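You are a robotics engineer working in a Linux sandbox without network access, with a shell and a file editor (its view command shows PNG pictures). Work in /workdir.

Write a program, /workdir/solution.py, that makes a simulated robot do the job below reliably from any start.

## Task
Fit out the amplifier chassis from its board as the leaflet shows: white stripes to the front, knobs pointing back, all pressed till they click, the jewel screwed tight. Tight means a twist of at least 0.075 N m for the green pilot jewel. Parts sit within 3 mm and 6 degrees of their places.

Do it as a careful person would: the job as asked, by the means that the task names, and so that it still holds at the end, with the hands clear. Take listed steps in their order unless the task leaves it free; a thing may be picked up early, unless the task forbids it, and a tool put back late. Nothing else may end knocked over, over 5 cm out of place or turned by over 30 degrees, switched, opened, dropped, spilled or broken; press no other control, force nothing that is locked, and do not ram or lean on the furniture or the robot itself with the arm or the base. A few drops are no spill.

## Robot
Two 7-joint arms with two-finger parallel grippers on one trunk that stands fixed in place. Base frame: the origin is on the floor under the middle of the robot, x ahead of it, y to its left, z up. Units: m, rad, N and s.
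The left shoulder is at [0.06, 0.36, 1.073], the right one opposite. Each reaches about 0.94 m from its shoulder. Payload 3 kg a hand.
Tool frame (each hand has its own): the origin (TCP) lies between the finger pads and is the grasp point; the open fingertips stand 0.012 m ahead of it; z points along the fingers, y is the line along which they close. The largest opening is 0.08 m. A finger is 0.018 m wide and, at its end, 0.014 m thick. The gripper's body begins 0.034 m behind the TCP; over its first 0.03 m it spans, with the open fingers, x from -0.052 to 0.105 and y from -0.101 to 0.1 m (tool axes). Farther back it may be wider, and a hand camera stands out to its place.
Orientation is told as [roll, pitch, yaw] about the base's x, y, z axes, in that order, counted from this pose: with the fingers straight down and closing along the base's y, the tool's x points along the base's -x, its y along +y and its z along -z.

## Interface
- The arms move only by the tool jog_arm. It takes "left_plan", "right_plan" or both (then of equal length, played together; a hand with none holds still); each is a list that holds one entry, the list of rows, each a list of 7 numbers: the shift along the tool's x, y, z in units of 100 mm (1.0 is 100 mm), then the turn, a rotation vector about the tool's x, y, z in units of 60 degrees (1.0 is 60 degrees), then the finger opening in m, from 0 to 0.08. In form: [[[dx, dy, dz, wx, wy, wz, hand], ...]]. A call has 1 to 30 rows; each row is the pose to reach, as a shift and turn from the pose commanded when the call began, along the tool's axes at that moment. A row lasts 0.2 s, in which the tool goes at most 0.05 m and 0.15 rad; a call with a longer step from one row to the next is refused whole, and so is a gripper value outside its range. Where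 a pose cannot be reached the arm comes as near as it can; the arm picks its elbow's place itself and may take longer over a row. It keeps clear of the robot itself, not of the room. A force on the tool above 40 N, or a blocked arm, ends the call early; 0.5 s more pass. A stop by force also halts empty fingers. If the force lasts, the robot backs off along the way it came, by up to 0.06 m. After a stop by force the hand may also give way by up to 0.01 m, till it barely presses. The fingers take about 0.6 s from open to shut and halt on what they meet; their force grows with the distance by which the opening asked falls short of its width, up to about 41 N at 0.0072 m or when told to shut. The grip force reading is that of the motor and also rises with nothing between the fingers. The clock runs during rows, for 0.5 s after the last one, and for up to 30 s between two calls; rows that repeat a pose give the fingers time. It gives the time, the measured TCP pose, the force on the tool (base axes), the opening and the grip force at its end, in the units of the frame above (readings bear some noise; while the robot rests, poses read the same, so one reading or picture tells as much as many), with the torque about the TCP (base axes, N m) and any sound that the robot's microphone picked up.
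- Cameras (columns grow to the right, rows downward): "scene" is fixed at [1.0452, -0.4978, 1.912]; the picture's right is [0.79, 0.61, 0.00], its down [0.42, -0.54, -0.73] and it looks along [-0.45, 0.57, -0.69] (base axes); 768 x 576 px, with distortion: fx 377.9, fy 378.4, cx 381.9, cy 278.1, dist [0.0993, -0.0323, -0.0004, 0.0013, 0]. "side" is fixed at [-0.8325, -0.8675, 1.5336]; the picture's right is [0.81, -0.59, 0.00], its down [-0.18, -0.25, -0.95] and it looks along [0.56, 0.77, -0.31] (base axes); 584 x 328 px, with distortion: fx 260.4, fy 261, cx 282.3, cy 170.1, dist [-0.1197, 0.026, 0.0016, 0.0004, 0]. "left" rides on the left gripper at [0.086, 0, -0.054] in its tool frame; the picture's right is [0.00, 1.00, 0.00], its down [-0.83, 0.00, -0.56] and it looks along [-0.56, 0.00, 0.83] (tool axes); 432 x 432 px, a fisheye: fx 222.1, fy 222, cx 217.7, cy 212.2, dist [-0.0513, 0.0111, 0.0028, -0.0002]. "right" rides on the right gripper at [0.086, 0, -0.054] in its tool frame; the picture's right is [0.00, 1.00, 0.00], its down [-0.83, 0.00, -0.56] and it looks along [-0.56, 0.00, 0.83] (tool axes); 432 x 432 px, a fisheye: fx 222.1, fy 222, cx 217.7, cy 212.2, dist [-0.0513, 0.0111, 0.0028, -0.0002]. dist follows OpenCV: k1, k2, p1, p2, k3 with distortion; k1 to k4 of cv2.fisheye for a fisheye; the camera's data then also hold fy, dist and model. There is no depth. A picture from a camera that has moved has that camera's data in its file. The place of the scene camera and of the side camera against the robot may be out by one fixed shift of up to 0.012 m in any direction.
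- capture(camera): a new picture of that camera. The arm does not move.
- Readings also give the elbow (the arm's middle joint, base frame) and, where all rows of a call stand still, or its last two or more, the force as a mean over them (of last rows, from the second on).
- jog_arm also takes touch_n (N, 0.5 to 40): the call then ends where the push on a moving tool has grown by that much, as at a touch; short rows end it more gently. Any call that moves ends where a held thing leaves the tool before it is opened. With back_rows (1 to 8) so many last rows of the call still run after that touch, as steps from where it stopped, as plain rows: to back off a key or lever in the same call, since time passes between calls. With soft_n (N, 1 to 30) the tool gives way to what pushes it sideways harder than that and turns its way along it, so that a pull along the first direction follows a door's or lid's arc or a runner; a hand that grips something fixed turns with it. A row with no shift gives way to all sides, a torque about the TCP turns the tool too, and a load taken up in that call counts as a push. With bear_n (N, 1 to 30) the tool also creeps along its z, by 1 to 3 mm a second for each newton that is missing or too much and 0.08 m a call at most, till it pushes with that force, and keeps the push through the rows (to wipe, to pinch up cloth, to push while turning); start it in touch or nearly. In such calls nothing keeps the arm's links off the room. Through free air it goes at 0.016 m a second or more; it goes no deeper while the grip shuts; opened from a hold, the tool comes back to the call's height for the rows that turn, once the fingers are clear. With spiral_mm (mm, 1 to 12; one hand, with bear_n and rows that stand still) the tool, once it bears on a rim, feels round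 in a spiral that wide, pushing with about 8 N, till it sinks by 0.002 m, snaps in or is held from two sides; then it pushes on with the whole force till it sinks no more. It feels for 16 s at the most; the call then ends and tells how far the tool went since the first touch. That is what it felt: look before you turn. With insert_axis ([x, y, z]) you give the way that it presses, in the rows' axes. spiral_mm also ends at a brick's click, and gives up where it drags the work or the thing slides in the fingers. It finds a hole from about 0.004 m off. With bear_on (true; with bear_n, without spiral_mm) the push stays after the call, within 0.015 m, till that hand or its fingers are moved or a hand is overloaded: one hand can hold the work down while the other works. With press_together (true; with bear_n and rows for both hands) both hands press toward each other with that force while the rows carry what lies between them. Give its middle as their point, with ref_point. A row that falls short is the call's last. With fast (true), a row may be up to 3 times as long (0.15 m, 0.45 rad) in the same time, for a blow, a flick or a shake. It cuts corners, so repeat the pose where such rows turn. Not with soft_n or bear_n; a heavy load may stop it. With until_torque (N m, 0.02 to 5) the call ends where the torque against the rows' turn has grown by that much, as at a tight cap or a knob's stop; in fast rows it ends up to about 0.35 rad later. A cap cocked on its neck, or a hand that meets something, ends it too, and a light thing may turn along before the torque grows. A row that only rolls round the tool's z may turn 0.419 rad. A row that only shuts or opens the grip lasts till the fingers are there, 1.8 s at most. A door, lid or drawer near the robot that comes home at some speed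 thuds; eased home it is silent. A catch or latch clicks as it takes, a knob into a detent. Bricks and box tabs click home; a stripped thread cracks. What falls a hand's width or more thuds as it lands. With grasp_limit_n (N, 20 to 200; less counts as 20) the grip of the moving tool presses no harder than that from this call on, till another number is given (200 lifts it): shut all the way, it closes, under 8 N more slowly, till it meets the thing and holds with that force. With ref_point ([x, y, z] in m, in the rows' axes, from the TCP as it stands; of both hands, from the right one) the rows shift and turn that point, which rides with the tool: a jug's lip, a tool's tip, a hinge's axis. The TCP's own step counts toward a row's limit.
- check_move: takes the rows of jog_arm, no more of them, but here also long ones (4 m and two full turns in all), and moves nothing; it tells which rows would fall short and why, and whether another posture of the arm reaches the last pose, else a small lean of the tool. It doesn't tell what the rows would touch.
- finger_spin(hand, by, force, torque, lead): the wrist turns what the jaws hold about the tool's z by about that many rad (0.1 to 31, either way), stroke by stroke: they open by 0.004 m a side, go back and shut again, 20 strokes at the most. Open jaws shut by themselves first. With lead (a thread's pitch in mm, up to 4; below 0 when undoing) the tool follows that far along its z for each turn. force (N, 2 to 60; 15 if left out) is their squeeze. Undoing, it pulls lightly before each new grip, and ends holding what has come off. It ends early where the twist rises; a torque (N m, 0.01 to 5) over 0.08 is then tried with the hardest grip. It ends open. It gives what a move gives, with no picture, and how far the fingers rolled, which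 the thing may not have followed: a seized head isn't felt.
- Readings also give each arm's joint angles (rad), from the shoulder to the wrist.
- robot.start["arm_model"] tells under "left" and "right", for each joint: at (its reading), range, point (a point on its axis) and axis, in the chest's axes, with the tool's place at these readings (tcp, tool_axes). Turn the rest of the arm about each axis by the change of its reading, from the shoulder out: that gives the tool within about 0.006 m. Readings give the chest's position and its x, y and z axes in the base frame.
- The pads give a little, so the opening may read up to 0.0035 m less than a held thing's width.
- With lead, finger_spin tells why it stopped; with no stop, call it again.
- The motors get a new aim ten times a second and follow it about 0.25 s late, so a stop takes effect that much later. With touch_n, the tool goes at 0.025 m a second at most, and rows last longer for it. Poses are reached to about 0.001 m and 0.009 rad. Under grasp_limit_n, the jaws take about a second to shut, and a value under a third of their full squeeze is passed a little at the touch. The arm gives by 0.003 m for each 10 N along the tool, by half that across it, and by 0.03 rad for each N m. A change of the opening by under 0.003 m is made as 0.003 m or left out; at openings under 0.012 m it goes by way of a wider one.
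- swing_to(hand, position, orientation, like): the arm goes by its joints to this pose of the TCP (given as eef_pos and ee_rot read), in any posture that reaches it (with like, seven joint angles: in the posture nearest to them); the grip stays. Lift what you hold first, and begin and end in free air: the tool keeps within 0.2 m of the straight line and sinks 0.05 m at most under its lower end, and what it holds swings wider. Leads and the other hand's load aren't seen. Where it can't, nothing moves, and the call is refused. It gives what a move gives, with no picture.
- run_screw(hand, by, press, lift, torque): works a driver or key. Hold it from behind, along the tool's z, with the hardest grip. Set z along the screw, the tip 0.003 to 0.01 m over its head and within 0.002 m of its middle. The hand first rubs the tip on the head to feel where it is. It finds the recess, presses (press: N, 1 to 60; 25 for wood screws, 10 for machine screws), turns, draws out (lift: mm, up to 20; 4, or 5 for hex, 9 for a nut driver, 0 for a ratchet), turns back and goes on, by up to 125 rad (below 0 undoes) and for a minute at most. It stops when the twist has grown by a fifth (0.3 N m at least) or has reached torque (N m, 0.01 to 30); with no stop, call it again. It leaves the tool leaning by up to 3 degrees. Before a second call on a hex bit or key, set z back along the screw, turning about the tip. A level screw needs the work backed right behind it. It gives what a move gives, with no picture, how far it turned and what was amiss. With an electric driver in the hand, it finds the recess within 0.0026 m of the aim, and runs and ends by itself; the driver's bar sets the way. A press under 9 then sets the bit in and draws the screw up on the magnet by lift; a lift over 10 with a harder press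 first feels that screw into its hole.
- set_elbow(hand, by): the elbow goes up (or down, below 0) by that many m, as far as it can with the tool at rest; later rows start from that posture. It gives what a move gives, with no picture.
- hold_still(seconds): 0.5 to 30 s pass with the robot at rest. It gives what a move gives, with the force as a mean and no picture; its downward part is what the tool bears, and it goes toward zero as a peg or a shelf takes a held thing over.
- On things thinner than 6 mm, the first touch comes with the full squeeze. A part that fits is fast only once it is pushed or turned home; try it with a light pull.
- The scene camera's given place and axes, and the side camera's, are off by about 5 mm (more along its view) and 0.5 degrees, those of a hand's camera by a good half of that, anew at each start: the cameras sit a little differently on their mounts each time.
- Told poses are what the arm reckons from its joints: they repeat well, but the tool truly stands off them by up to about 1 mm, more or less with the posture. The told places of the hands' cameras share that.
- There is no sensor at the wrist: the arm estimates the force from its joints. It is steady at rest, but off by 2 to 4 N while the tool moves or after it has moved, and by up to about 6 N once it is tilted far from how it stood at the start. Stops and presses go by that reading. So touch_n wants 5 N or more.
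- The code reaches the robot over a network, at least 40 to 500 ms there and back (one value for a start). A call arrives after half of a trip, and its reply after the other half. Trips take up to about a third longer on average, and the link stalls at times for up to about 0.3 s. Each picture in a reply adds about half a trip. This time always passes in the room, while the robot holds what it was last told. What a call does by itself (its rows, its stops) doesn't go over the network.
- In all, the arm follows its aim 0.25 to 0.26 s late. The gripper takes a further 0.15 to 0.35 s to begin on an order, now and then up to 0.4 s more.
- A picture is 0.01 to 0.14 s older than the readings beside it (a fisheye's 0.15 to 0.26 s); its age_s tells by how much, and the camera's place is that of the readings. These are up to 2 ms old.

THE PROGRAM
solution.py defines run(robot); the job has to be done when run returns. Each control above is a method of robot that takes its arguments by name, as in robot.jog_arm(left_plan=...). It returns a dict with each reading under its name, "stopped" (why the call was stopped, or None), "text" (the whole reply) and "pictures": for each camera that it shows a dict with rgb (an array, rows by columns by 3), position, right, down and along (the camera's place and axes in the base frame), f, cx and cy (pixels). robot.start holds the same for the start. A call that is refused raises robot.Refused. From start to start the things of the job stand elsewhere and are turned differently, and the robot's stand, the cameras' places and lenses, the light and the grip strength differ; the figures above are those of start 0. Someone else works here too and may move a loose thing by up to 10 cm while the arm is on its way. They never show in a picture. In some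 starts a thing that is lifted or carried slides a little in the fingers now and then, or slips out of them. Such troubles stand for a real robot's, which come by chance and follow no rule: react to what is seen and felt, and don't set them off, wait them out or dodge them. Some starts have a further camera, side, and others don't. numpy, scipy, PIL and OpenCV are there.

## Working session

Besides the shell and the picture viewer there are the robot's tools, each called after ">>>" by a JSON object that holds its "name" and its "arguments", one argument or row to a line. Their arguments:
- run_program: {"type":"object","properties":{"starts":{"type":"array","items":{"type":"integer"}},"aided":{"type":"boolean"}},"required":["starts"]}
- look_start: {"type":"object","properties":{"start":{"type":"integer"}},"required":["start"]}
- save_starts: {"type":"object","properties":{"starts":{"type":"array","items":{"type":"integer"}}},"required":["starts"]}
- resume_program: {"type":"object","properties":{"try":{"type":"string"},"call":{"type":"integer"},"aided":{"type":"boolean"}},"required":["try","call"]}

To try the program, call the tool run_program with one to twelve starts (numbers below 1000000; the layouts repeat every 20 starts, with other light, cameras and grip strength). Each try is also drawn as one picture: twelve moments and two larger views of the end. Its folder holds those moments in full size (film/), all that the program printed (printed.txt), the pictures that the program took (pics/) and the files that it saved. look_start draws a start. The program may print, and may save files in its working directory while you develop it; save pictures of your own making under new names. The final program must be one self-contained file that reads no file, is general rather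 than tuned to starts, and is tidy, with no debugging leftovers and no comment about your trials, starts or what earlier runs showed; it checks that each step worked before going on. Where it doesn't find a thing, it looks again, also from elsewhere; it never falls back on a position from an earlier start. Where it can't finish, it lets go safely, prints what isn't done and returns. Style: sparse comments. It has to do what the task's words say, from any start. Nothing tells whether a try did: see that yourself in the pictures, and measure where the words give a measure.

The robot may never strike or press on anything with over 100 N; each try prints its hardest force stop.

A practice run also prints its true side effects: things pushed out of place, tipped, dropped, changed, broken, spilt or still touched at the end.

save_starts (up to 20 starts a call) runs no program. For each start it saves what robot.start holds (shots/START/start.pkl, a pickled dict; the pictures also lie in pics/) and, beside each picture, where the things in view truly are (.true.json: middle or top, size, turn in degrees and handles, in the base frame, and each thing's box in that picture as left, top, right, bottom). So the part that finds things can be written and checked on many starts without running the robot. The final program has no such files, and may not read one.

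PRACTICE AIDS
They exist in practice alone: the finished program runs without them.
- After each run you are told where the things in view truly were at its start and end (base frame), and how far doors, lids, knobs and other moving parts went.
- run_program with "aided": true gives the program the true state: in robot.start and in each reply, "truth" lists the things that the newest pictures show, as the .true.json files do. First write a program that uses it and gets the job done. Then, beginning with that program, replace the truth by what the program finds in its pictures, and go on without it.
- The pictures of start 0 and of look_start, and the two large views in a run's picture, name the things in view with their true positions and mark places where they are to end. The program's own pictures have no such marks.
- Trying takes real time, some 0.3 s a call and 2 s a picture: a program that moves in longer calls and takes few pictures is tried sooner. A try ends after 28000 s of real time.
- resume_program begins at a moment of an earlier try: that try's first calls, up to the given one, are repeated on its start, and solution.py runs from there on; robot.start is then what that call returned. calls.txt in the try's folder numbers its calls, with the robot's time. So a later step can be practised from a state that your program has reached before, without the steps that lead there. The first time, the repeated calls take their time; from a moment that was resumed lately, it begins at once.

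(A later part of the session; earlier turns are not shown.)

```bash
cd /workdir/dev; cat p4_parts.py
```

```text
# ---------------------------------------------------------------- finding the parts

# Colours against the deck's grey: log red/green, log blue/green, log brightness; then their spreads.
COLOURS = {
    'glass': ((0.03, -0.01, 0.20), (0.08, 0.08, 0.50)),
    'chrome': ((0.06, -0.04, 0.15), (0.08, 0.10, 0.70)),
    'steel': ((0.08, -0.08, 0.45), (0.07, 0.11, 0.50)),
    'black': ((0.10, -0.10, -1.2), (0.25, 0.30, 0.50)),
    'hollow': ((0.25, -0.35, -0.9), (0.30, 0.40, 0.55)),
    'brown': ((0.44, -0.40, -0.4), (0.12, 0.20, 0.60)),
    'oxblood': ((0.58, -0.22, -0.6), (0.20, 0.25, 0.60)),
    'blue': ((-0.12, 0.48, -0.2), (0.20, 0.25, 0.70)),
    'green': ((-0.80, -0.62, -0.2), (0.35, 0.30, 0.70)),
    'mirror': ((0.17, -0.25, 0.1), (0.20, 0.25, 0.90))}


def dome(radius, foot, top, colour):
    return [(radius * np.cos(a), foot + (top - foot) * np.sin(a), colour) for a in rad(np.arange(15, 91, 15))]


# Outlines from the middle of the seat to the top, in mm: radius, height, colour on the way there.
PROFILES = {
    JEWEL: [(5, 0, 'hollow'), (10.5, 0, 'mirror'), (10.5, 9.5, 'mirror'), (8, 10, 'mirror')] + dome(8, 10, 17.4, 'green'),
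    KNOB: [(10.8, 0, 'oxblood'), (10.5, 17.7, 'oxblood'), (0, 17.7, 'oxblood')],
    POWER: [(16, 0, 'black'), (16, 20, 'black'), (16, 69, 'glass'), (16, 73, 'chrome')] + dome(16, 73, 89, 'chrome'),
    RECTIFIER: [(16, 0, 'hollow'), (16, 22, 'brown'), (15, 22, 'brown'), (15, 56, 'glass')] + dome(15, 56, 68.4, 'chrome'),
    CAN: [(17, 0, 'black'), (17, 5, 'black'), (17, 62, 'blue'), (14.6, 63, 'blue'), (0, 63, 'steel')],
    PREAMP: [(10.5, 0, 'glass'), (10.5, 36, 'glass'), (10.5, 38.5, 'chrome')] + dome(10.5, 38.5, 45, 'chrome'),
    SHIELD: [(12.5, 0, 'hollow'), (13.8, 0, 'steel'), (13.6, 62, 'steel'), (7, 62, 'steel'), (0, 62, 'hollow')]}


@cache
def skin(kind):
    """Sample points of a kind: on its flanks, round its rims and on its faces."""
    flanks, rims, faces = [], [], []
    a, before, was = np.zeros(2), None, None
    for *b, colour in PROFILES[kind]:
        b = np.array(b) / 1000
        length = np.linalg.norm(b - a)
        normal = unit(b - a)[::-1] * [1, -1]
        if before is not None and (colour != was or normal @ before < 0.9):
            rims += [(*a, angle, *before, *normal) for angle in np.arange(0, 6.28, 0.006 / max(a[0], 0.006))]
        count = int(np.ceil(length / 0.005))
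        for t in (np.arange(count) + 0.5) / count:
            r, h = a + t * (b - a)
            flanks += [(r, h, side, *normal, length / count) for side in (-1, 1) if normal[0] > 0.1]
            faces += [(r, h, angle, *normal, r * length / count, *np.ravel(COLOURS[colour]))
                      for angle in rad(np.arange(0, 360, 45) + 22.5 * (len(faces) % 16 > 0))]
        a, before, was = b, normal, colour
    return [np.array(rows).T for rows in (flanks, rims, faces)]


def evidence(kind, view, seats, axes, rough=False):
    """For each pose: how well the edges and the colours agree, and the share of the part that is in the picture."""
    flanks, rims, faces = (rows[:, ::3 if rough else 1] for rows in skin(kind))
    slopes = view.broad_slopes if rough else view.slopes
    seats, axes = seats[:, None], axes[:, None]
    to_eye = view.eye - seats
    up = (to_eye * axes).sum(-1)
    front = unit(to_eye - up[..., None] * axes)
    out, side = (to_eye * front).sum(-1), np.cross(axes, front)

    def place(r, h, angle):
        radial = np.cos(angle)[..., None] * front + np.sin(angle)[..., None] * side
        return seats + r[:, None] * radial + h[:, None] * axes, radial

    def facing(r, h, angle, normal):
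        return normal[0] * (out * np.cos(angle) - r) + normal[1] * (up - h)

    r, h, sign, *normal, length = flanks
    cosine = (r - normal[1] * (up - h) / normal[0]) / (out + 1e-9)
    flank, radial = place(r, h, sign * np.arccos(np.clip(cosine, -1, 1)))
    flank_way = np.cross(normal[0][:, None] * radial + normal[1][:, None] * axes, unit(view.eye - flank))
    r, h, angle = rims[:3]
    rim, radial = place(r, h, angle)
    shows = np.maximum(facing(r, h, angle, rims[3:5]), facing(r, h, angle, rims[5:7])) > 0
    points, ways = np.concatenate([flank, rim], 1), np.concatenate([flank_way, np.cross(axes, radial)], 1)
    weight = np.concatenate([(np.abs(cosine) < 1) * length, shows * 0.004], 1)
    pixels = view.project(points)
    tu, tv = np.moveaxis(unit(view.project(points + 0.001 * ways) - pixels), -1, 0)
    (uu, uv, vv), valid = (np.moveaxis(x, -1, 0) for x in view.pick(pixels, slopes, view.valid[..., None]))
    across = np.sqrt(np.maximum(tv * tv * uu - 2 * tu * tv * uv + tu * tu * vv, 0))
    along = np.sqrt(np.maximum(uu + vv - across ** 2, 0))
    seen = weight * valid[0]
    edges = (seen * (across - along) / (across + along + 0.08)).sum(1) / (seen.sum(1) + 1e-9)

    r, h, angle, *normal, area = faces[:6]
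    tones, valid = view.sample(place(r, h, angle)[0], view.tones, view.valid)
    area = area * np.maximum(facing(r, h, angle, normal), 0) * valid
    alike = np.exp(-0.5 * (((tones - view.camera.grey - faces[6:9].T) / faces[9:].T) ** 2).sum(-1))
    patches = faces[6][:, None] == np.unique(faces[6])
    sizes = np.sqrt(area @ patches) + 1e-9
    return edges, ((area * alike) @ patches / sizes).sum(1) / sizes.sum(1), seen.sum(1) / (weight.sum(1) + 1e-9)


def likeness(kind, views, seats, axes, colour_weight=0.5, rough=False):
    total = shown = 0
    for view in views:
        edges, colours, share = evidence(kind, view, seats, axes, rough)
        total, shown = total + share * (edges + colour_weight * colours), shown + share
    return total / np.maximum(shown, 0.6 * min(len(views), 2))


def refine(kind, views, seat, axis, shifts, leans=(), pivot=0.0, rounds=7, count=120, colour_weight=0.3):
    """(likeness, seat, axis) of the best pose within about those shifts and leans of the given one."""
    moves = np.array([[*s, 0, 0, 0] for s in shifts] + [[0, 0, 0, *lean] for lean in leans])
    rng = np.random.default_rng(0)
    mean, spread = np.zeros(len(moves)), np.eye(len(moves))
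    for _ in range(rounds):
        tries = np.vstack([mean, rng.multivariate_normal(mean, spread, count)])
        axes = unit(axis + tries @ moves[:, 3:])
        seats = seat + tries @ moves[:, :3] + pivot * (axis - axes)
        scores = likeness(kind, views, seats, axes, colour_weight)
        top = tries[np.argsort(0.003 * (tries ** 2).sum(1) - scores)[:count // 10]]
        mean, spread = top.mean(0), np.cov(top.T).reshape(spread.shape) + 0.1 * spread
    return scores[0], seats[0], axes[0]


def hunt(kind, views, seats, axes, count):
    """The best few of many poses, by a rough look, as (seat, axis)."""
    scores = np.concatenate([likeness(kind, views, seats[k:k + 1500], axes[k:k + 1500], 1.0, True)
                             for k in range(0, len(seats), 1500)])
    middles, found = seats + axes * kind.height / 2, []
    for _ in range(count):
        k = scores.argmax()
        found.append((seats[k], axes[k]))
        scores[(np.linalg.norm(middles - middles[k], axis=1) < 0.015) & (axes @ axes[k] > 0.85)] = -1
    return found


def locate(kind, views, seat, axis):
    """(likeness, seat, axis) of a part that lies about there, one way round or the other."""
    return max((refine(kind, views, end, way, 0.002 * np.eye(3), 0.08 * ring(way, rad([0, 90])), kind.height / 2, colour_weight=1)
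                for end, way in ((seat, axis), (seat + kind.height * axis, -axis))), key=lambda found: found[0])


def in_hand(view, pose, load):
    """The load as the picture shows it: a held part slides along its axis, and a tall one swings between the pads."""
    kind, axes = load.part.kind, tool_axes(pose)

    def moved(slides, swings):
        turns = Rotation.from_rotvec(np.multiply.outer(swings, [0, 1, 0]))
        return turns.apply(load.seat + np.multiply.outer(slides, load.axis)), turns.apply(load.axis)

    slides, swings, *play = lattice(np.arange(-20, 9) / 1000, [0.0] if kind.squat else rad(np.arange(-20, 21, 2)),
                                    [-0.001, 0, 0.001], [-0.0004, 0.0004], [0.0]).reshape(-1, 5).T
    seats, ways = moved(slides, swings)
    scores = likeness(kind, [view], pose[:3] + (seats + np.transpose(play)) @ axes.T, ways @ axes.T, 0.3)
    slides, swings = slides * (np.abs(slides) > 0.0025), swings * (np.abs(swings) > rad(3))
    k = (scores - 0.02 * (slides != 0) - 0.02 * (swings != 0)).argmax()
    return Load(load.part, *moved(slides[k], swings[k])) if scores[k] > 0.35 else load


def pointer(view, seat, axis):
    """(turn, weight) of a knob's yellow pointer."""
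    top = seat + (KNOB.height + 0.0003) * axis
    outward, sideways = np.linspace(0.002, 0.0085, 14), np.linspace(-0.0024, 0.0024, 25)

    def yellow(points):
        tones, valid = view.sample(points, view.tones, view.valid)
        return (tones @ [-1.0, -1.0, 0.4]) * (valid.min() > 0.99)

    angles = rad(np.arange(0, 360, 4))
    rays = np.median(yellow(top + outward[:, None, None] * ring(axis, angles)), 0)
    turn = angles[rays.argmax()]
    if rays.max() - np.median(rays) < 0.5:
        return 0.0, 0.0
    for _ in range(3):
        along, across = ring(axis, turn + np.array([0, np.pi / 2]))
        band = yellow(top + outward[:, None, None] * along + sideways[:, None] * across)
        band = np.maximum(band - (band.max(1, keepdims=True) + np.median(rays)) / 2, 1e-9)
        slope, offset = np.polyfit(outward, band @ sideways / band.sum(1), 1)
        turn, top = turn + slope, top + offset * across
    return wrap(turn), 0.01 * max(unit(view.eye - top) @ axis, 0) ** 2 / ((view.eye - top) ** 2).sum()


def stripe(kind, view, seat, axis):
    """(turn, weight) of a valve's or the can's white stripe."""
    angles = rad(np.arange(0, 360, 2))
    heights = np.linspace(0.012, 0.05, 12) if kind is CAN else np.linspace(0.004, 0.017, 8)
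    radial = ring(axis, angles)
    points = seat + heights[:, None, None] * axis + (kind.radius + 0.0009) * radial
    tones, valid = view.sample(points, view.tones, view.valid)
    tones = tones - view.camera.grey
    white = np.median(tones[..., 2] - np.abs(tones[..., :2]).sum(-1), 0)
    to_eye = view.eye - points.mean(0)
    facing = (radial * unit(to_eye - np.outer(to_eye @ axis, axis))).sum(-1)
    flank = np.maximum(np.roll(white, 9), np.roll(white, -9))
    ridge = np.where((facing > 0.45) & (valid.mean(0) > 0.7), white - flank, 0)
    k = ridge.argmax()
    if ridge[k] < 0.5:
        return 0.0, 0.0
    near = np.arange(k - 9, k + 10)
    bright = np.maximum(white.take(near, mode='wrap') - white[k] + 0.6 * ridge[k], 0)
    return wrap(rad(2 * np.average(near, weights=bright)) + np.pi), min(ridge[k], 1.2) * facing[k] ** 4 * 0.02 / (to_eye[k] ** 2).sum()


def read_turn(kind, view, seat, axis):
    """The mark is read against the outline in the same picture, so that the camera's own error drops out."""
    sideways = unit(np.cross(axis, view.eye - seat))
    if kind is KNOB:
        return pointer(view, refine(kind, [view], seat, axis, 0.0007 * np.eye(3)[:2], rounds=4, count=60)[1], axis)
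    _, seat, axis = refine(kind, [view], seat, axis, [0.0007 * sideways], [0.008 * sideways], rounds=4, count=60)
    return stripe(kind, view, seat, axis)


def spot_leaflet(views, chassis):
    """(contrast, frame) of the white panel that leans beside the board."""
    depth, width, height = LEAFLET
    ups, acrosses = np.linspace(0.02, 0.9, 16), np.linspace(0.01, 0.3, 12)

    def border(sign, inset):
        up, across = np.r_[ups, 0 * acrosses + inset / height], np.r_[0 * ups + inset / width, acrosses]
        return np.c_[(up - 0.5) * depth, sign * (across - 0.5) * width, up * height]

    def contrast(view, middles, sign, yaw):
        (inner, seen), (outer, _) = (view.sample(middles + border(sign, inset) @ yawed(yaw).T, view.tones, view.valid)
                                     for inset in (0.004, -0.004))
        return (np.clip((inner - outer) @ [-1.0, 1.0, 1.0], -1, 1) * seen).mean(1)

    found = []
    for sign in (1, -1):
        middles = chassis.world(plan_grid(0.14, 0.06, 0.003).reshape(-1, 1, 3) + [0, sign * (BOARD[1][1] + width / 2 + 0.04), BENCH_LEVEL])
        near = [v for v in views if sign * chassis.local(v.eye)[1] > 0.1]
        for yaw in chassis.yaw + rad(np.arange(-12, 13, 1.5)):
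            scores = sum(contrast(view, middles, sign, yaw) for view in near) / len(near)
            found.append((scores.max(), Frame(middles[scores.argmax(), 0], yaw)))
    return max(found, key=lambda f: f[0])
```

```bash
cd /workdir/dev; cat p2_arm.py p5_scene.py
```

```text
# ---------------------------------------------------------------- the arms

class Arm:
    def __init__(self, robot, side):
        self.robot, self.side = robot, side
        self.sign = 1 if side == 'left' else -1
        self.shoulder = np.array([0.06, 0.36 * self.sign, 1.073])
        self.camera = Camera()
        self.reply = robot.start
        self.opening = min(self.width, 0.08)
        self.clicked = False
        self.load = self.source = None
        self.pose = self.measured()

    @property
    def width(self):
        return self.reply[f'{self.side}_width']

    def holds(self, kind):
        return self.opening == 0 and 1.3 * kind.radius < self.width < 2.6 * kind.radius

    def measured(self):
        back, roll, yaw = Rotation.from_euler('xyz', self.reply[f'{self.side}_ee_rot']).as_euler('yxz')
        return pose_at(self.reply[f'{self.side}_eef_pos'], self.wound(yaw), -back, roll)

    def wound(self, yaw):
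        """The same yaw within the wrist's range."""
        middle = rad(-45) * self.sign
        return middle + wrap(yaw - middle)

    def reach(self, poses):
        """Metres left before the arm is stretched out; below 0 also where the wrist runs out of turn."""
        x, y, z = np.moveaxis(tool_axes(poses), -1, 0)
        arm = poses[..., :3] - 0.207 * z - self.shoulder
        along = (arm * z).sum(-1)
        across = arm - along[..., None] * z
        rough = poses[..., 3] - np.arctan2(arm[..., 1], arm[..., 0])
        twist = self.sign * (rough + wrap(np.arctan2(-(across * y).sum(-1), -(across * x).sum(-1)) - rough))
        free = (twist > rad(-195)) & (twist < rad(105)) & (along < 0.2)
        return np.where(free, 0.7194 - np.hypot(np.linalg.norm(across, axis=-1) - 0.088, along), -1)

    def reaches(self, poses):
        return np.minimum(self.reach(poses), self.reach(shifted(poses, 0.07 * UP))) > 0.008

    def shape(self):
        held = [outline(self.load.part.kind, self.load.seat, self.load.axis)] if self.load else []
        return np.vstack([hand(max(self.opening, self.width)), *held])

    def ask(self, control, **arguments):
        try:
            return getattr(self.robot, control)(**arguments)
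        except self.robot.Refused as refusal:
            raise Setback(f'{control} was refused: {refusal}') from None

    def command(self, control, **arguments):
        self.reply = self.ask(control, **arguments)
        self.clicked |= 'snap' in str(self.reply.get('heard'))
        if self.load and not self.holds(self.load.part.kind):
            self.pose = self.measured()
            part, self.load, (seat, _) = self.load.part, None, self.load.at(self.pose)
            part.seat = seat
            raise Setback(f'the {part.kind.name} slipped out of the fingers')

    def play(self, poses, **options):
        """Runs through the poses, one a row; False if that ended early."""
        for first in range(0, len(poses), 30):
            batch, axes = np.array(poses[first:first + 30]), tool_axes(self.pose)
            turns = Rotation.from_matrix(axes.T @ tool_axes(batch)).as_rotvec() / rad(60)
            rows = np.c_[(batch[:, :3] - self.pose[:3]) @ axes * 10, turns, np.full(len(batch), self.opening)]
            self.command('jog_arm', **{f'{self.side}_plan': [rows.tolist()]}, **options)
            stop = self.reply['stopped']
            if stop and "on the row's line" in stop:
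                way = unit(batch[-1, :3] - self.pose[:3])
                self.pose = shifted(self.pose, way * ((self.measured() - self.pose)[:3] @ way))
                return False
            if stop or 'bear_n' in options or 'out of reach' in self.reply['text']:
                self.pose = self.measured()
                return False
            self.pose = batch[-1]
        return True

    def move(self, *stations, step=0.035, rest=1, **options):
        """Straight lines through the stations; one that is repeated makes a pause."""
        poses = [self.pose]
        for station in stations:
            way = station - poses[-1]
            count = int(np.ceil(max(np.linalg.norm(way[:3]) / step, np.linalg.norm(way[3:]) / 0.125, 1)))
            poses += list(np.linspace(poses[-1], station, count + 1)[1:])
        return self.play(poses[1:] + poses[-1:] * rest, **options)

    def shift(self, by, step=0.015, **options):
        return self.move(shifted(self.pose, by), step=step, **options)

    def settle(self):
        """In free air: takes out what is left between the pose asked for and the one measured."""
        goal = self.pose
        for _ in range(2):
            miss = self.measured() - goal
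            if np.linalg.norm(miss[:3]) < 0.0008 and np.linalg.norm(miss[3:]) < 0.008:
                break
            self.pose = self.measured()
            self.move(goal)

    def jaws(self, opening):
        self.opening = opening
        self.play([self.pose])

    def lower(self, goal):
        """Down till something is met; a stop far short of the goal may be a mere graze."""
        for force in (6, 9):
            if self.move(goal, step=0.004, rest=0, touch_n=force) or self.pose[2] < goal[2] + 0.02:
                break

    def feel_round(self, force, width_mm):
        self.play([self.pose] * 3, bear_n=force, spiral_mm=width_mm, insert_axis=(-UP @ tool_axes(self.pose)).tolist())

    def spin(self, angle, force, torque):
        """Turns what stands between the fingers on its thread; True if the twist rose to that torque."""
        self.command('finger_spin', hand=self.side, by=angle, force=force, torque=torque, lead=THREAD_PITCH * 1000)
        self.pose = self.measured()
        return 'rose' in self.reply['text']

    def look(self):
        picture = self.ask('capture', camera=self.side)['pictures'][self.side]
        return View(picture, self.camera).without(placed(self.measured(), box) for box in in_the_way(self.width))


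# ---------------------------------------------------------------- what stands where

CELL = 0.0015
MAP = plan_grid(0.33, 0.75, CELL)
MARGINS = (0.0015, 0.003, 0.006, 0.009, 0.012)
FOUND, GONE = 0.78, 0.5        # likeness over which a part counts as found, and under which as gone


def levels(points):
    """Heights of deck, board or bench under points of the chassis frame."""
    return np.select([inside(points, (0, 0), DECK), inside(points, *BOARD)], [0, BOARD_LEVEL], BENCH_LEVEL)


def cells(points):
    return np.clip(np.rint((points[..., :2] - MAP[0, 0, :2]) / CELL), 0, np.subtract(MAP.shape[:2], 1)).astype(int)


class Relief:
    """A height map of things to keep clear of."""

    def __init__(self, chassis, heights):
        self.chassis, self.grown = chassis, {0: np.float32(heights)}

    def gaps(self, points, margin):
        """How far the points are over all that lies within the margin of them."""
        if margin not in self.grown:
            disc = cv2.getStructuringElement(cv2.MORPH_ELLIPSE, (2 * round(margin / CELL) + 1,) * 2)
            self.grown[margin] = cv2.dilate(self.grown[0], disc)
        points = self.chassis.local(points)
        return points[..., 2] - self.grown[margin][tuple(np.moveaxis(cells(points), -1, 0))]

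    def room(self, poses, opening):
        """The widest margin that the hand keeps at each pose."""
        tips, room = np.vstack(fingers(opening)), np.zeros(len(poses))
        left = np.arange(len(poses))
        for margin in MARGINS:
            for shape, above in ((tips, 0.001), (PALM, margin)):
                if len(left):
                    left = left[self.gaps(placed(poses[left], shape), margin).min(-1) > above]
            room[left] = margin
        return room

    def rise(self, poses, shape):
        """How far each pose has to go up for the shape to pass freely."""
        return np.maximum(0.014 - self.gaps(placed(poses, shape), 0.006).min(-1), 0)

    def route(self, arm, goal, shape):
        """Stations to the goal: up, across and down, bowed toward the robot where that is lower or easier to reach."""
        way, best = goal - arm.pose, None
        count = int(max(np.linalg.norm(way[:3]) / 0.028, np.linalg.norm(way[3:]) / 0.12)) + 1
        shares = np.linspace(0, 1, 3 * count + 1)
        paces = [shares, shares ** 3, 1 - (1 - shares) ** 3][:3 if abs(way[4]) > rad(30) else 1]
        for bow, pace in product((0, 0.03, 0.06, 0.1), paces):
            line = arm.pose + np.outer(shares, way)
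            line[:, 4] = arm.pose[4] + pace * way[4]
            line[:, 0] -= np.minimum(bow * np.abs(np.sin(np.pi * shares)) ** 0.7, self.chassis.local(line[:, :3])[:, 0].clip(-0.08) + 0.08)
            rise = self.rise(line, shape)
            floor = (line[:, 2] + rise)[rise > 0].max(initial=line[:, 2].min())
            line[:, 2] = np.maximum(line[:, 2], floor)
            cost = floor + 0.4 * bow + 10 * max(0, 0.012 - arm.reach(line[1:]).min()) + (0.008 - arm.reach(line)).clip(0).mean()
            if best is None or cost < best[0]:
                best = cost, line[::3]
        first, *line = best[1]
        return ([first, first] if first[2] > arm.pose[2] else []) + line + ([line[-1], goal] if line[-1][2] > goal[2] + 1e-6 else [])


class Scene:
    def __init__(self, chassis):
        self.chassis, self.leaflet = chassis, None
        self.parts = [Part(kind) for kind, _, _ in STEPS]
        self.cups = []        # tops of the valves' cups and of the shields' pegs
        self.marks = []

    def strayed(self):
        return [part for part in self.parts if not part.known and part.seat is not None]

    def loose(self, kind):
        parts = [part for part in self.parts if part.kind is kind and part.known and not part.fitted]
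        return sorted(parts, key=lambda part: apart(part.seat, self.chassis.origin))

    def follow(self, view):
        """The board can slide on the bench, with all that is on it."""
        slid = drift(view, self.chassis, self.marks)
        if slid is not None:
            old, new = self.chassis, Frame(self.chassis.origin + [*slid[:2] / 2, 0], self.chassis.yaw + slid[2] / 3)
            for part in self.parts:
                if part.known:
                    part.seat = new.world(old.local(part.seat))
            self.chassis = new

    def relief(self, *without, clutter=True):
        heights = levels(MAP)
        for centre, half, top in TRANSFORMERS:
            heights[inside(MAP, centre, half)] = top
        if clutter:
            behind = MAP[..., 0] - BOARD[0][0] - BOARD[1][0]
            heights[behind > 0.055] = BENCH_LEVEL + 0.09
            heights[(behind > 0.13) | ((behind > 0.055) & (np.abs(MAP[..., 1]) > BOARD[1][1] + 0.04))] = BENCH_LEVEL + 0.25
        if clutter and self.leaflet:
            depth, width, height = LEAFLET
            points = self.leaflet.local(self.chassis.world(MAP))
            panel = BENCH_LEVEL + height * np.minimum(points[..., 0] / depth + 0.52, 1)
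            heights = np.where(inside(points, (0.02, 0), (depth / 2 + 0.022, width / 2)), np.maximum(heights, panel), heights)
        discs = ([(*p, OCTAL_TOP, 0.017) for p in OCTALS] + [(*p, NOVAL_TOP, 0.0125) for p in NOVALS]
                 + [(*p, 0.014, 0.004) for p in SHAFTS] + [(*PILOT, 0.010, 0.007)] + [(*cup, cup[2] - BOARD_LEVEL + 0.002) for cup in self.cups])
        for part in self.parts:
            if part.known and part not in without:
                kind, lean = part.kind, np.hypot(*part.axis[:2])
                ends = np.linspace(lean * kind.radius / 2 - kind.pins, kind.height - lean * kind.radius / 2, 20)
                discs += [(*p, kind.radius) for p in self.chassis.local(part.seat + np.outer(ends, part.axis) + lean * kind.radius * UP)]
        tops = np.full(heights.shape, -1, np.float32)
        for *centre, top, radius in sorted(discs, key=lambda disc: disc[2]):
            cv2.circle(tops, cells(np.array(centre))[::-1].tolist(), round(radius / CELL), top, -1)
        return Relief(self.chassis, np.maximum(heights, tops))

    def rests(self, part):
        """Free places where the part can stand."""
        kind = part.kind
        if kind.cup:
            spots = [cup for cup in self.cups if abs(cup[2] - BOARD_LEVEL - kind.cup) < 0.0005]
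        else:
            spots = ([(PILOT[0], y, 0) for y in (-0.005, 0.025, 0.055)]
                     + [(x, side * y, BOARD_LEVEL) for x in (-0.085, -0.05) for y in (0.26, 0.32) for side in (1, -1)])
        spots = self.chassis.world(np.reshape(spots, (-1, 3)))
        return spots[self.relief(part).gaps(spots, kind.radius + 0.006) > -0.003]

    def standing(self, kind, spots):
        seats = self.chassis.world(spots + np.outer(levels(spots) + kind.cup, UP))
        return seats, np.tile(UP, (len(seats), 1))

    def lying(self, kind, spots):
        """Poses on its side, resting on whatever is highest to either side of its middle."""
        angles = rad(np.arange(0, 360, 15))
        middles = np.repeat(self.chassis.world(spots) * [1, 1, 0], len(angles), 0)
        ways = np.tile(ring(UP, angles), (len(spots), 1))
        offsets = np.linspace(-0.45, 0.45, 6) * kind.height
        relief = self.relief(*(part for part in self.parts if part.known and part.upright), clutter=False)
        ground = -relief.gaps(middles[:, None] + offsets[:, None] * ways[:, None], 0.003)
        a, b = np.array(list(product(range(3), range(3, 6)))).T
        slopes = (ground[:, b] - ground[:, a]) / (offsets[b] - offsets[a])
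        heights = ground[:, a] - slopes * offsets[a]
        highest = np.arange(len(ground)), heights.argmax(1)
        axes = unit(ways + np.outer(slopes[highest], UP))
        return middles + np.outer(heights[highest] + kind.radius, UP) - axes * kind.height / 2, axes

    def masked(self, views, *but):
        bodies = [outline(p.kind, p.seat, p.axis) for p in self.parts if p.known and p not in but]
        return [view.without(bodies) for view in views]

    def read_mark(self, part, views):
        if part.kind.keyed and part.upright:
            part.readings += [read_turn(part.kind, view, part.seat, UP) for view in views]

    def check(self, views):
        """Loose parts that the views should show and do not are no longer known."""
        for part in self.parts:
            if part.known and not part.fitted:
                pose = part.seat[None], part.axis[None]
                clear = [v for v, m in zip(views, self.masked(views, part)) if evidence(part.kind, m, *pose)[2] > 0.7
                         and np.linalg.norm(v.eye - part.seat) < 0.26 and not self.screened(v, part)]
                if clear and refine(part.kind, clear, part.seat, part.axis, 0.0015 * np.eye(3), rounds=4, count=60, colour_weight=1)[0] < GONE:
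                    part.known = False

    def screened(self, view, part):
        ray = self.chassis.local(np.linspace(part.seat + 0.004 * UP, view.eye, 40))
        return (ray[:, 2] < levels(ray)).any() or any((inside(ray, c, h) & (ray[:, 2] < top)).any() for c, h, top in TRANSFORMERS)

    def search(self, views, centre, half, fallen=True):
        """Looks for the parts that are not known, within a rectangle of the chassis frame."""
        spots = plan_grid(*half, 0.004).reshape(-1, 3) + [*centre, 0]
        spots = spots[inside(spots, BOARD[0], np.add(BOARD[1], 0.05))]
        for side_on in (False, True)[:1 + fallen]:
            for kind in (CAN, POWER, RECTIFIER, SHIELD, KNOB, JEWEL, PREAMP):
                missing = [part for part in self.parts if part.kind is kind and not part.known]
                if not missing:
                    continue
                masked = self.masked(views)
                poses = self.lying(kind, spots) if side_on else self.standing(kind, spots)
                found = []
                for seat, axis in hunt(kind, masked, *poses, len(missing) + (7 if side_on else 2)):
                    shifts, leans = (np.eye(3), 0.08 * ring(axis, rad([0, 90]))) if side_on else (np.eye(3)[:2], ())
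                    found.append(refine(kind, masked, seat, axis, 0.002 * shifts, leans, kind.height / 2, colour_weight=1))
                for score, seat, axis in sorted(found, key=lambda f: -f[0]):
                    middle = seat + axis * kind.height / 2
                    taken = any(p.known and apart(p.middle, middle) < 0.9 * (kind.radius + p.kind.radius) for p in self.parts)
                    if missing and score > FOUND and not taken:
                        missing[-1].put(seat, axis)
                        self.read_mark(missing.pop(), views)
```

```bash
cd /workdir/dev; cat -n p6_job.py | sed -n 1,280p
```

```text
     1	
     2	
     3	# ---------------------------------------------------------------- choosing grips
     4	
     5	NOTCH = rad(5)
     6	YAWS, TILTS = np.arange(-36, 36) * NOTCH, np.arange(-2, 7) * NOTCH
     7	SUMS = (np.arange(72)[:, None] + np.arange(72)) % 72
     8	EASY = 0.005
     9	LEGIBLE, CLEAR = 0.06, 0.2        # weights of a mark's readings
    10	
    11	
    12	@dataclass
    13	class Leg:
    14	    """One carry of an upright part, to a rest or, where that is None, to its place."""
    15	    arm: Arm
    16	    tilt: float
    17	    take: float
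    18	    put: float
    19	    turn: float
    20	    rest: np.ndarray = None
    21	
    22	
    23	def ease(arms, relief, kind, seat, skew=0.0):
    24	    """How well a hand fits round an upright part at that seat, by arm, tilt and yaw; 0 where it does not."""
    25	    poses = lattice(*(seat + kind.grip * UP)[:, None], TILTS, YAWS + skew, [0.0])[0, 0, 0, :, :, 0][..., [0, 1, 2, 4, 3, 5]]
    26	    reached = np.array([arm.reaches(poses) for arm in arms])
    27	    wanted, room = reached.any(0) & (np.abs(YAWS) < rad(121)), np.zeros(poses.shape[:2])
    28	    room[wanted] = relief.room(poses[wanted], kind.opening)
    29	    return reached * (room > 0) * (room + 0.004 - 0.0008 * np.abs(YAWS) - 0.003 * np.abs(TILTS)[:, None])
    30	
    31	
    32	def grips(here, there):
    33	    """Ease of a carry by arm, tilt, the notches that it turns the part, and the yaw of the grip."""
    34	    return np.minimum(here[:, :, None], there[:, :, SUMS])
    35	
    36	
    37	def next_leg(arms, scene, part, goal, turn, direct):
    38	    """The first of up to three carries that bring the part, now at that turn, to its place the right way round."""
    39	    kind, relief = part.kind, scene.relief(part)
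    40	    notches = round((turn - scene.chassis.yaw) / NOTCH) % 72
    41	    skew = wrap(turn - notches * NOTCH)
    42	    start, end = ease(arms, relief, kind, part.seat, skew), ease(arms, relief, kind, goal, scene.chassis.yaw)
    43	    if kind is JEWEL:
    44	        end[:, TILTS != 0] = 0
    45	    arrived = (np.arange(72) == 0) | (not kind.keyed)
    46	
    47	    def onward(here, there, worth):
    48	        return np.minimum(grips(here, there).max((0, 1, 3)), worth[SUMS]).max(1)
    49	
    50	    def best(options):
    51	        worth, rest, there, later = max(((onward(start, there, later)[notches], rest, there, later)
    52	                                         for rest, there, later in options), key=lambda option: option[0])
    53	        table = (grips(start, there) + 0.01 * (start[:, :, None] + there[:, :, SUMS])) * (later[SUMS[notches]] > worth - 1e-6)[:, None]
    54	        side, tilt, swing, yaw = np.unravel_index(table.argmax(), table.shape)
    55	        return worth, Leg(arms[side], TILTS[tilt], YAWS[yaw] + skew, YAWS[SUMS[swing, yaw]] + scene.chassis.yaw,
    56	                          SUMS[notches, swing] * NOTCH + scene.chassis.yaw, rest)
    57	
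    58	    worth, leg = best([(None, end, arrived * 1.0)]) if direct else (0, None)
    59	    if worth < EASY and len(rests := scene.rests(part)):
    60	        tables = [ease(arms, relief, kind, rest, scene.chassis.yaw) for rest in rests]
    61	        after = [onward(table, end, arrived * 1.0) for table in tables]
    62	        longer = [np.max([onward(table, *then) for then in zip(tables, after)], 0) for table in tables]
    63	        for later in (after, longer):
    64	            relay = best(zip(rests, tables, later))
    65	            if worth < EASY and relay[0] > worth + 0.001:
    66	                worth, leg = relay
    67	    return leg if worth > 0 else None
    68	
    69	
    70	def fallen_grips(arm, part, near_rest):
    71	    """Poses that close the hand across a part that lies or leans, and how good a hold each is for righting it."""
    72	    kind, across = part.kind, ring(part.axis, YAWS)
    73	    across = across[np.abs(across[:, 2]) < 0.4]
    74	    heights = [kind.height / 2] if kind.squat else np.arange(kind.grip, 0.003, -0.004)
    75	    k, tilt, height, back = lattice(np.arange(len(across)), rad(np.arange(-40, 31, 10)), heights,
    76	                                    np.arange(0, 0.0105 if kind.radius > 0.012 else 0.0065, 0.003)).reshape(-1, 4).T
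    77	    x, y, z = across[k.astype(int)].T
    78	    poses = backed(np.c_[part.seat + np.outer(height, part.axis), arm.wound(np.arctan2(-x, y)), tilt, np.arcsin(z)], back[:, None])
    79	    upright = np.arctan2(*-(part.axis @ tool_axes(poses))[:, ::2].T)
    80	    if kind.squat:
    81	        fit, flaw = near_rest, 0.01 * np.abs(upright - upright.clip(rad(-45), rad(20)))
    82	    else:
    83	        askew = np.abs(np.abs(upright) - np.pi / 2)
    84	        high = near_rest & (height > 0.027 + 0.012 * askew)
    85	        low = (height < kind.grip - 0.024 - 0.012 * askew) & (upright > 0) & (not near_rest)
    86	        from_top = near_rest & (height == kind.grip) & (np.abs(upright - rad(10)) < rad(21))
    87	        fit = from_top | ((high | low) & (askew < rad(25)))
    88	        flaw = np.where(from_top, 0, 0.003 + 0.006 * askew + 0.08 * np.abs(height - kind.height / 2))
    89	    fit = fit & arm.reaches(poses)
    90	    return poses[fit], (0.04 - flaw - 0.5 * back - 0.005 * np.abs(z) - 0.0005 * np.abs(poses[:, 3]))[fit]
    91	
    92	
    93	def second_grip(giver, heights, tilts):
    94	    """A pose in which the other hand can grip the upright part that the giver holds; None if the hands would touch."""
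    95	    seat, axis = giver.load.at(giver.pose)
    96	    poses = np.array([pose_at(seat + height * axis, giver.sign * np.pi / 2, tilt) for height in heights for tilt in tilts])
    97	    gaps = KDTree(placed(giver.pose, hand(giver.width))).query(placed(poses, hand(giver.width)))[0].min(1)
    98	    return poses[np.minimum(gaps, 0.009).argmax()] if gaps.max() > 0.005 else None
    99	
   100	
   101	# ---------------------------------------------------------------- the job
   102	
   103	class Job:
   104	    def __init__(self, robot):
   105	        self.arms = [Arm(robot, 'left'), Arm(robot, 'right')]
   106	        self.scene = None
   107	        self.stops = 0
   108	
   109	    def other(self, arm):
   110	        return self.arms[arm is self.arms[0]]
   111	
   112	    # ---- getting about
   113	
   114	    def go(self, arm, goal):
   115	        relief, origin = self.scene.relief(), arm.pose
   116	        goal = shifted(goal, relief.rise(goal, PALM) * UP)
   117	        if not arm.move(*relief.route(arm, goal, arm.shape())):
   118	            self.stops += 1
   119	            arm.move(*relief.route(arm, origin, arm.shape()), step=0.015)
   120	            raise (Setback if self.stops < 4 else Trouble)(f'the {arm.side} arm was stopped on its way')
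   121	        arm.settle()
   122	
   123	    def park(self, arm):
   124	        rest = pose_at((0.55, 0.3 * arm.sign, self.scene.chassis.origin[2] + 0.18))
   125	        if np.linalg.norm(arm.pose - rest) > 0.01:
   126	            self.go(arm, rest)
   127	
   128	    def travel(self, arm, goal):
   129	        self.park(self.other(arm))
   130	        self.go(arm, goal)
   131	
   132	    def look_round(self, point, arm=None, yaws=(60, 0, -60)):
   133	        """Views of a point of the chassis frame from several sides."""
   134	        point = self.scene.chassis.at(point, 0.105)
   135	        arm = arm or min(self.arms, key=lambda a: apart(a.shoulder, point))
   136	        arm.opening = 0.08
   137	        offsets = np.insert(lattice(np.arange(-0.12, 0.03, 0.02), np.arange(-0.12, 0.13, 0.02), [0.0], rad([0, 10, 20]), [0.0]).reshape(-1, 5), 3, 0, 1)
   138	        relief, views = self.scene.relief(), []
   139	        for yaw in sorted(rad(yaws), reverse=arm.pose[3] > 0):
   140	            poses = pose_at(point, self.scene.chassis.yaw + yaw) + offsets
   141	            rise = relief.rise(poses, arm.shape())
   142	            poses[:, 2] += rise
   143	            cost = np.linalg.norm(offsets[:, :2], axis=1) + 2 * rise + 0.06 * offsets[:, 4] + (arm.reach(poses) < 0.012)
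   144	            self.travel(arm, poses[cost.argmin()])
   145	            views.append(arm.look())
   146	        return views
   147	
   148	    # ---- finding things
   149	
   150	    def find_chassis(self):
   151	        for x in (0.62, 0.7, 0.52):
   152	            for arm in self.arms:
   153	                arm.move(pose_at((x, 0.2 * arm.sign, 1.18)), rest=2)
   154	            views = [arm.look() for arm in self.arms]
   155	            match, chassis = spot_chassis(views)
   156	            if match > 0.5:
   157	                self.scene = Scene(chassis)
   158	                self.place_leaflet(views)
   159	                return
   160	        raise Trouble('the chassis was not found')
   161	
   162	    def place_leaflet(self, views):
   163	        contrast, leaflet = spot_leaflet(views, self.scene.chassis)
   164	        if contrast > 0.35:
   165	            self.scene.leaflet = leaflet
   166	
   167	    def calibrate(self, views, level=None):
   168	        for slack in (0.02, 0.006, 0.003)[level is not None:]:
   169	            seen = [s for view in views for s in sightings(view, self.scene.chassis, socket_marks(), slack)]
   170	            if len(seen) < 2 * len(views):
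   171	                raise Setback('too few sockets showed')
   172	            self.scene.chassis, misses = adjust(self.scene.chassis, seen, [arm.camera.mount for arm in self.arms], level)
   173	        if np.median(misses) > 1:
   174	            raise Setback('the sockets did not fit the chassis')
   175	
   176	    def feel_deck(self, arm):
   177	        arm.opening = 0.0
   178	        self.travel(arm, pose_at(self.scene.chassis.at((PILOT[0], -0.01), 0.03), self.scene.chassis.yaw))
   179	        if arm.shift(-0.032 * UP, step=0.003, rest=0, touch_n=6):
   180	            raise Setback('the deck was not felt')
   181	        level = arm.measured()[2] - 0.012
   182	        arm.shift(0.03 * UP)
   183	        return level
   184	
   185	    def survey(self):
   186	        self.find_chassis()
   187	        views = [v for arm in self.arms[::-1] for v in self.look_round((0, 0.09 * arm.sign), arm)]
   188	        self.calibrate(views)
   189	        self.calibrate(views, self.feel_deck(self.arms[0]))
   190	        scene = self.scene
   191	        balance(views, scene.chassis)
   192	        scene.marks = socket_marks() + printed_marks(views, scene.chassis)
   193	        self.place_leaflet(views)
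   194	        for sign in (1, -1):
   195	            scene.search(self.look_round((0, 0.27 * sign)), (BOARD[0][0], 0.275 * sign), (BOARD[1][0], 0.085), fallen=False)
   196	        scene.cups = [np.r_[scene.chassis.local(part.seat)[:2], BOARD_LEVEL + (part.kind.cup or PEG)]
   197	                      for part in scene.parts if part.known and not part.kind.squat]
   198	        return True
   199	
   200	    def seek(self, kind):
   201	        """Looks for what has strayed where it was last seen, then all over the board."""
   202	        scene = self.scene
   203	        last = [scene.chassis.local(part.seat)[:2] for part in scene.strayed()]
   204	        for centre in last + [(x, y) for x in (0.04, -0.08) for y in (0.28, 0.1, -0.1, -0.28)]:
   205	            if scene.strayed() or not scene.loose(kind):
   206	                views = self.look_round(centre)
   207	                scene.check(views)
   208	                scene.search(views, centre, (0.12, 0.12))
   209	        for part in scene.strayed():
   210	            part.seat = None
   211	
   212	    # ---- handling
   213	
   214	    def take(self, arm, part, pose, lead):
   215	        """Goes in along lead, grips the part and lifts it a little."""
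   216	        kind = part.kind
   217	        arm.move(shifted(pose, -lead))
   218	        part.known = False
   219	        arm.move(pose, step=0.005, touch_n=7)
   220	        load = Load.held_at(arm.pose, part, part.seat, part.axis)
   221	        if np.linalg.norm((arm.pose - pose)[:3]) > (0.003 if part.upright else 0.009) or load.offset > 0.0095:
   222	            arm.move(shifted(pose, -lead))
   223	            raise Setback(f'the hand met something on its way to the {kind.name}')
   224	        arm.jaws(0.0)
   225	        if not arm.holds(kind):
   226	            arm.jaws(kind.opening)
   227	            arm.move(shifted(pose, -lead))
   228	            raise Setback(f'the grip missed the {kind.name}')
   229	        arm.load, arm.source = load, pose if part.upright else None
   230	        arm.shift((kind.pins + 0.012) * UP, step=0.006)
   231	
   232	    def pick(self, part, leg):
   233	        """Takes an upright part after a close look at it; gives the yaw at which to put it."""
   234	        arm, kind, scene = leg.arm, part.kind, self.scene
   235	        arm.opening = kind.opening
   236	        self.travel(arm, pose_at(part.seat + (kind.height + 0.035) * UP, leg.take, leg.tilt))
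   237	        view = arm.look()
   238	        scene.follow(view)
   239	        scene.check([view])
   240	        score, seat, _ = refine(kind, scene.masked([view], part), part.seat, UP, 0.0015 * np.eye(3)[:2], colour_weight=1)
   241	        part.known &= score > GONE and apart(seat, part.seat) < 0.005
   242	        if scene.strayed():
   243	            raise Setback(f'things round the {kind.name} have moved')
   244	        part.seat = (part.seat + seat) / 2
   245	        scene.read_mark(part, [view])
   246	        turn, weight = part.mark()
   247	        self.take(arm, part, pose_at(part.seat + kind.grip * UP, leg.take, leg.tilt), -(kind.height - kind.grip + 0.016) * UP)
   248	        return leg.put + (wrap(leg.turn - turn - leg.put + leg.take) if weight > LEGIBLE else 0)
   249	
   250	    def inspect(self, arm):
   251	        """Sees how the part sits in the hand."""
   252	        view, pose, load = arm.look(), arm.measured(), arm.load
   253	        score, *seen = in_hand(load.part.kind, view, pose, load.at(pose)[1], load.grip)
   254	        if score > 0.35:
   255	            load.correct(Load.held_at(pose, load.part, *seen))
   256	        return view
   257	
   258	    def bring(self, arm, seat, yaw, headroom, lean=0.0):
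   259	        """Holds the part over a seat of the chassis frame; gives the pose that has it there."""
   260	        self.travel(arm, arm.load.pose_for(self.scene.chassis.world(seat) + headroom * UP, yaw, lean))
   261	        self.scene.follow(self.inspect(arm))
   262	        home = arm.load.pose_for(self.scene.chassis.world(seat), yaw, lean)
   263	        arm.move(shifted(home, max(headroom, arm.pose[2] - home[2], self.scene.relief().rise(home, PALM)) * UP), step=0.01)
   264	        arm.settle()
   265	        return home
   266	
   267	    def release(self, arm, kind):
   268	        arm.load = None
   269	        arm.jaws(kind.opening)
   270	        arm.shift((kind.height - kind.grip + 0.03) * UP)
   271	        arm.settle()
   272	
   273	    def set_down(self, arm, seat, yaw, mark=(0.0, 0.0), lean=0.0):
   274	        part = arm.load.part
   275	        seat = self.scene.chassis.local(seat)
   276	        home = self.bring(arm, seat, yaw, part.kind.pins + 0.01, lean)
   277	        arm.lower(shifted(home, -0.012 * UP))
   278	        if not part.kind.squat and arm.measured()[2] > home[2] + 0.004:
   279	            arm.feel_round(8, 4)
   280	            if arm.measured()[2] > home[2] + 0.006:
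```

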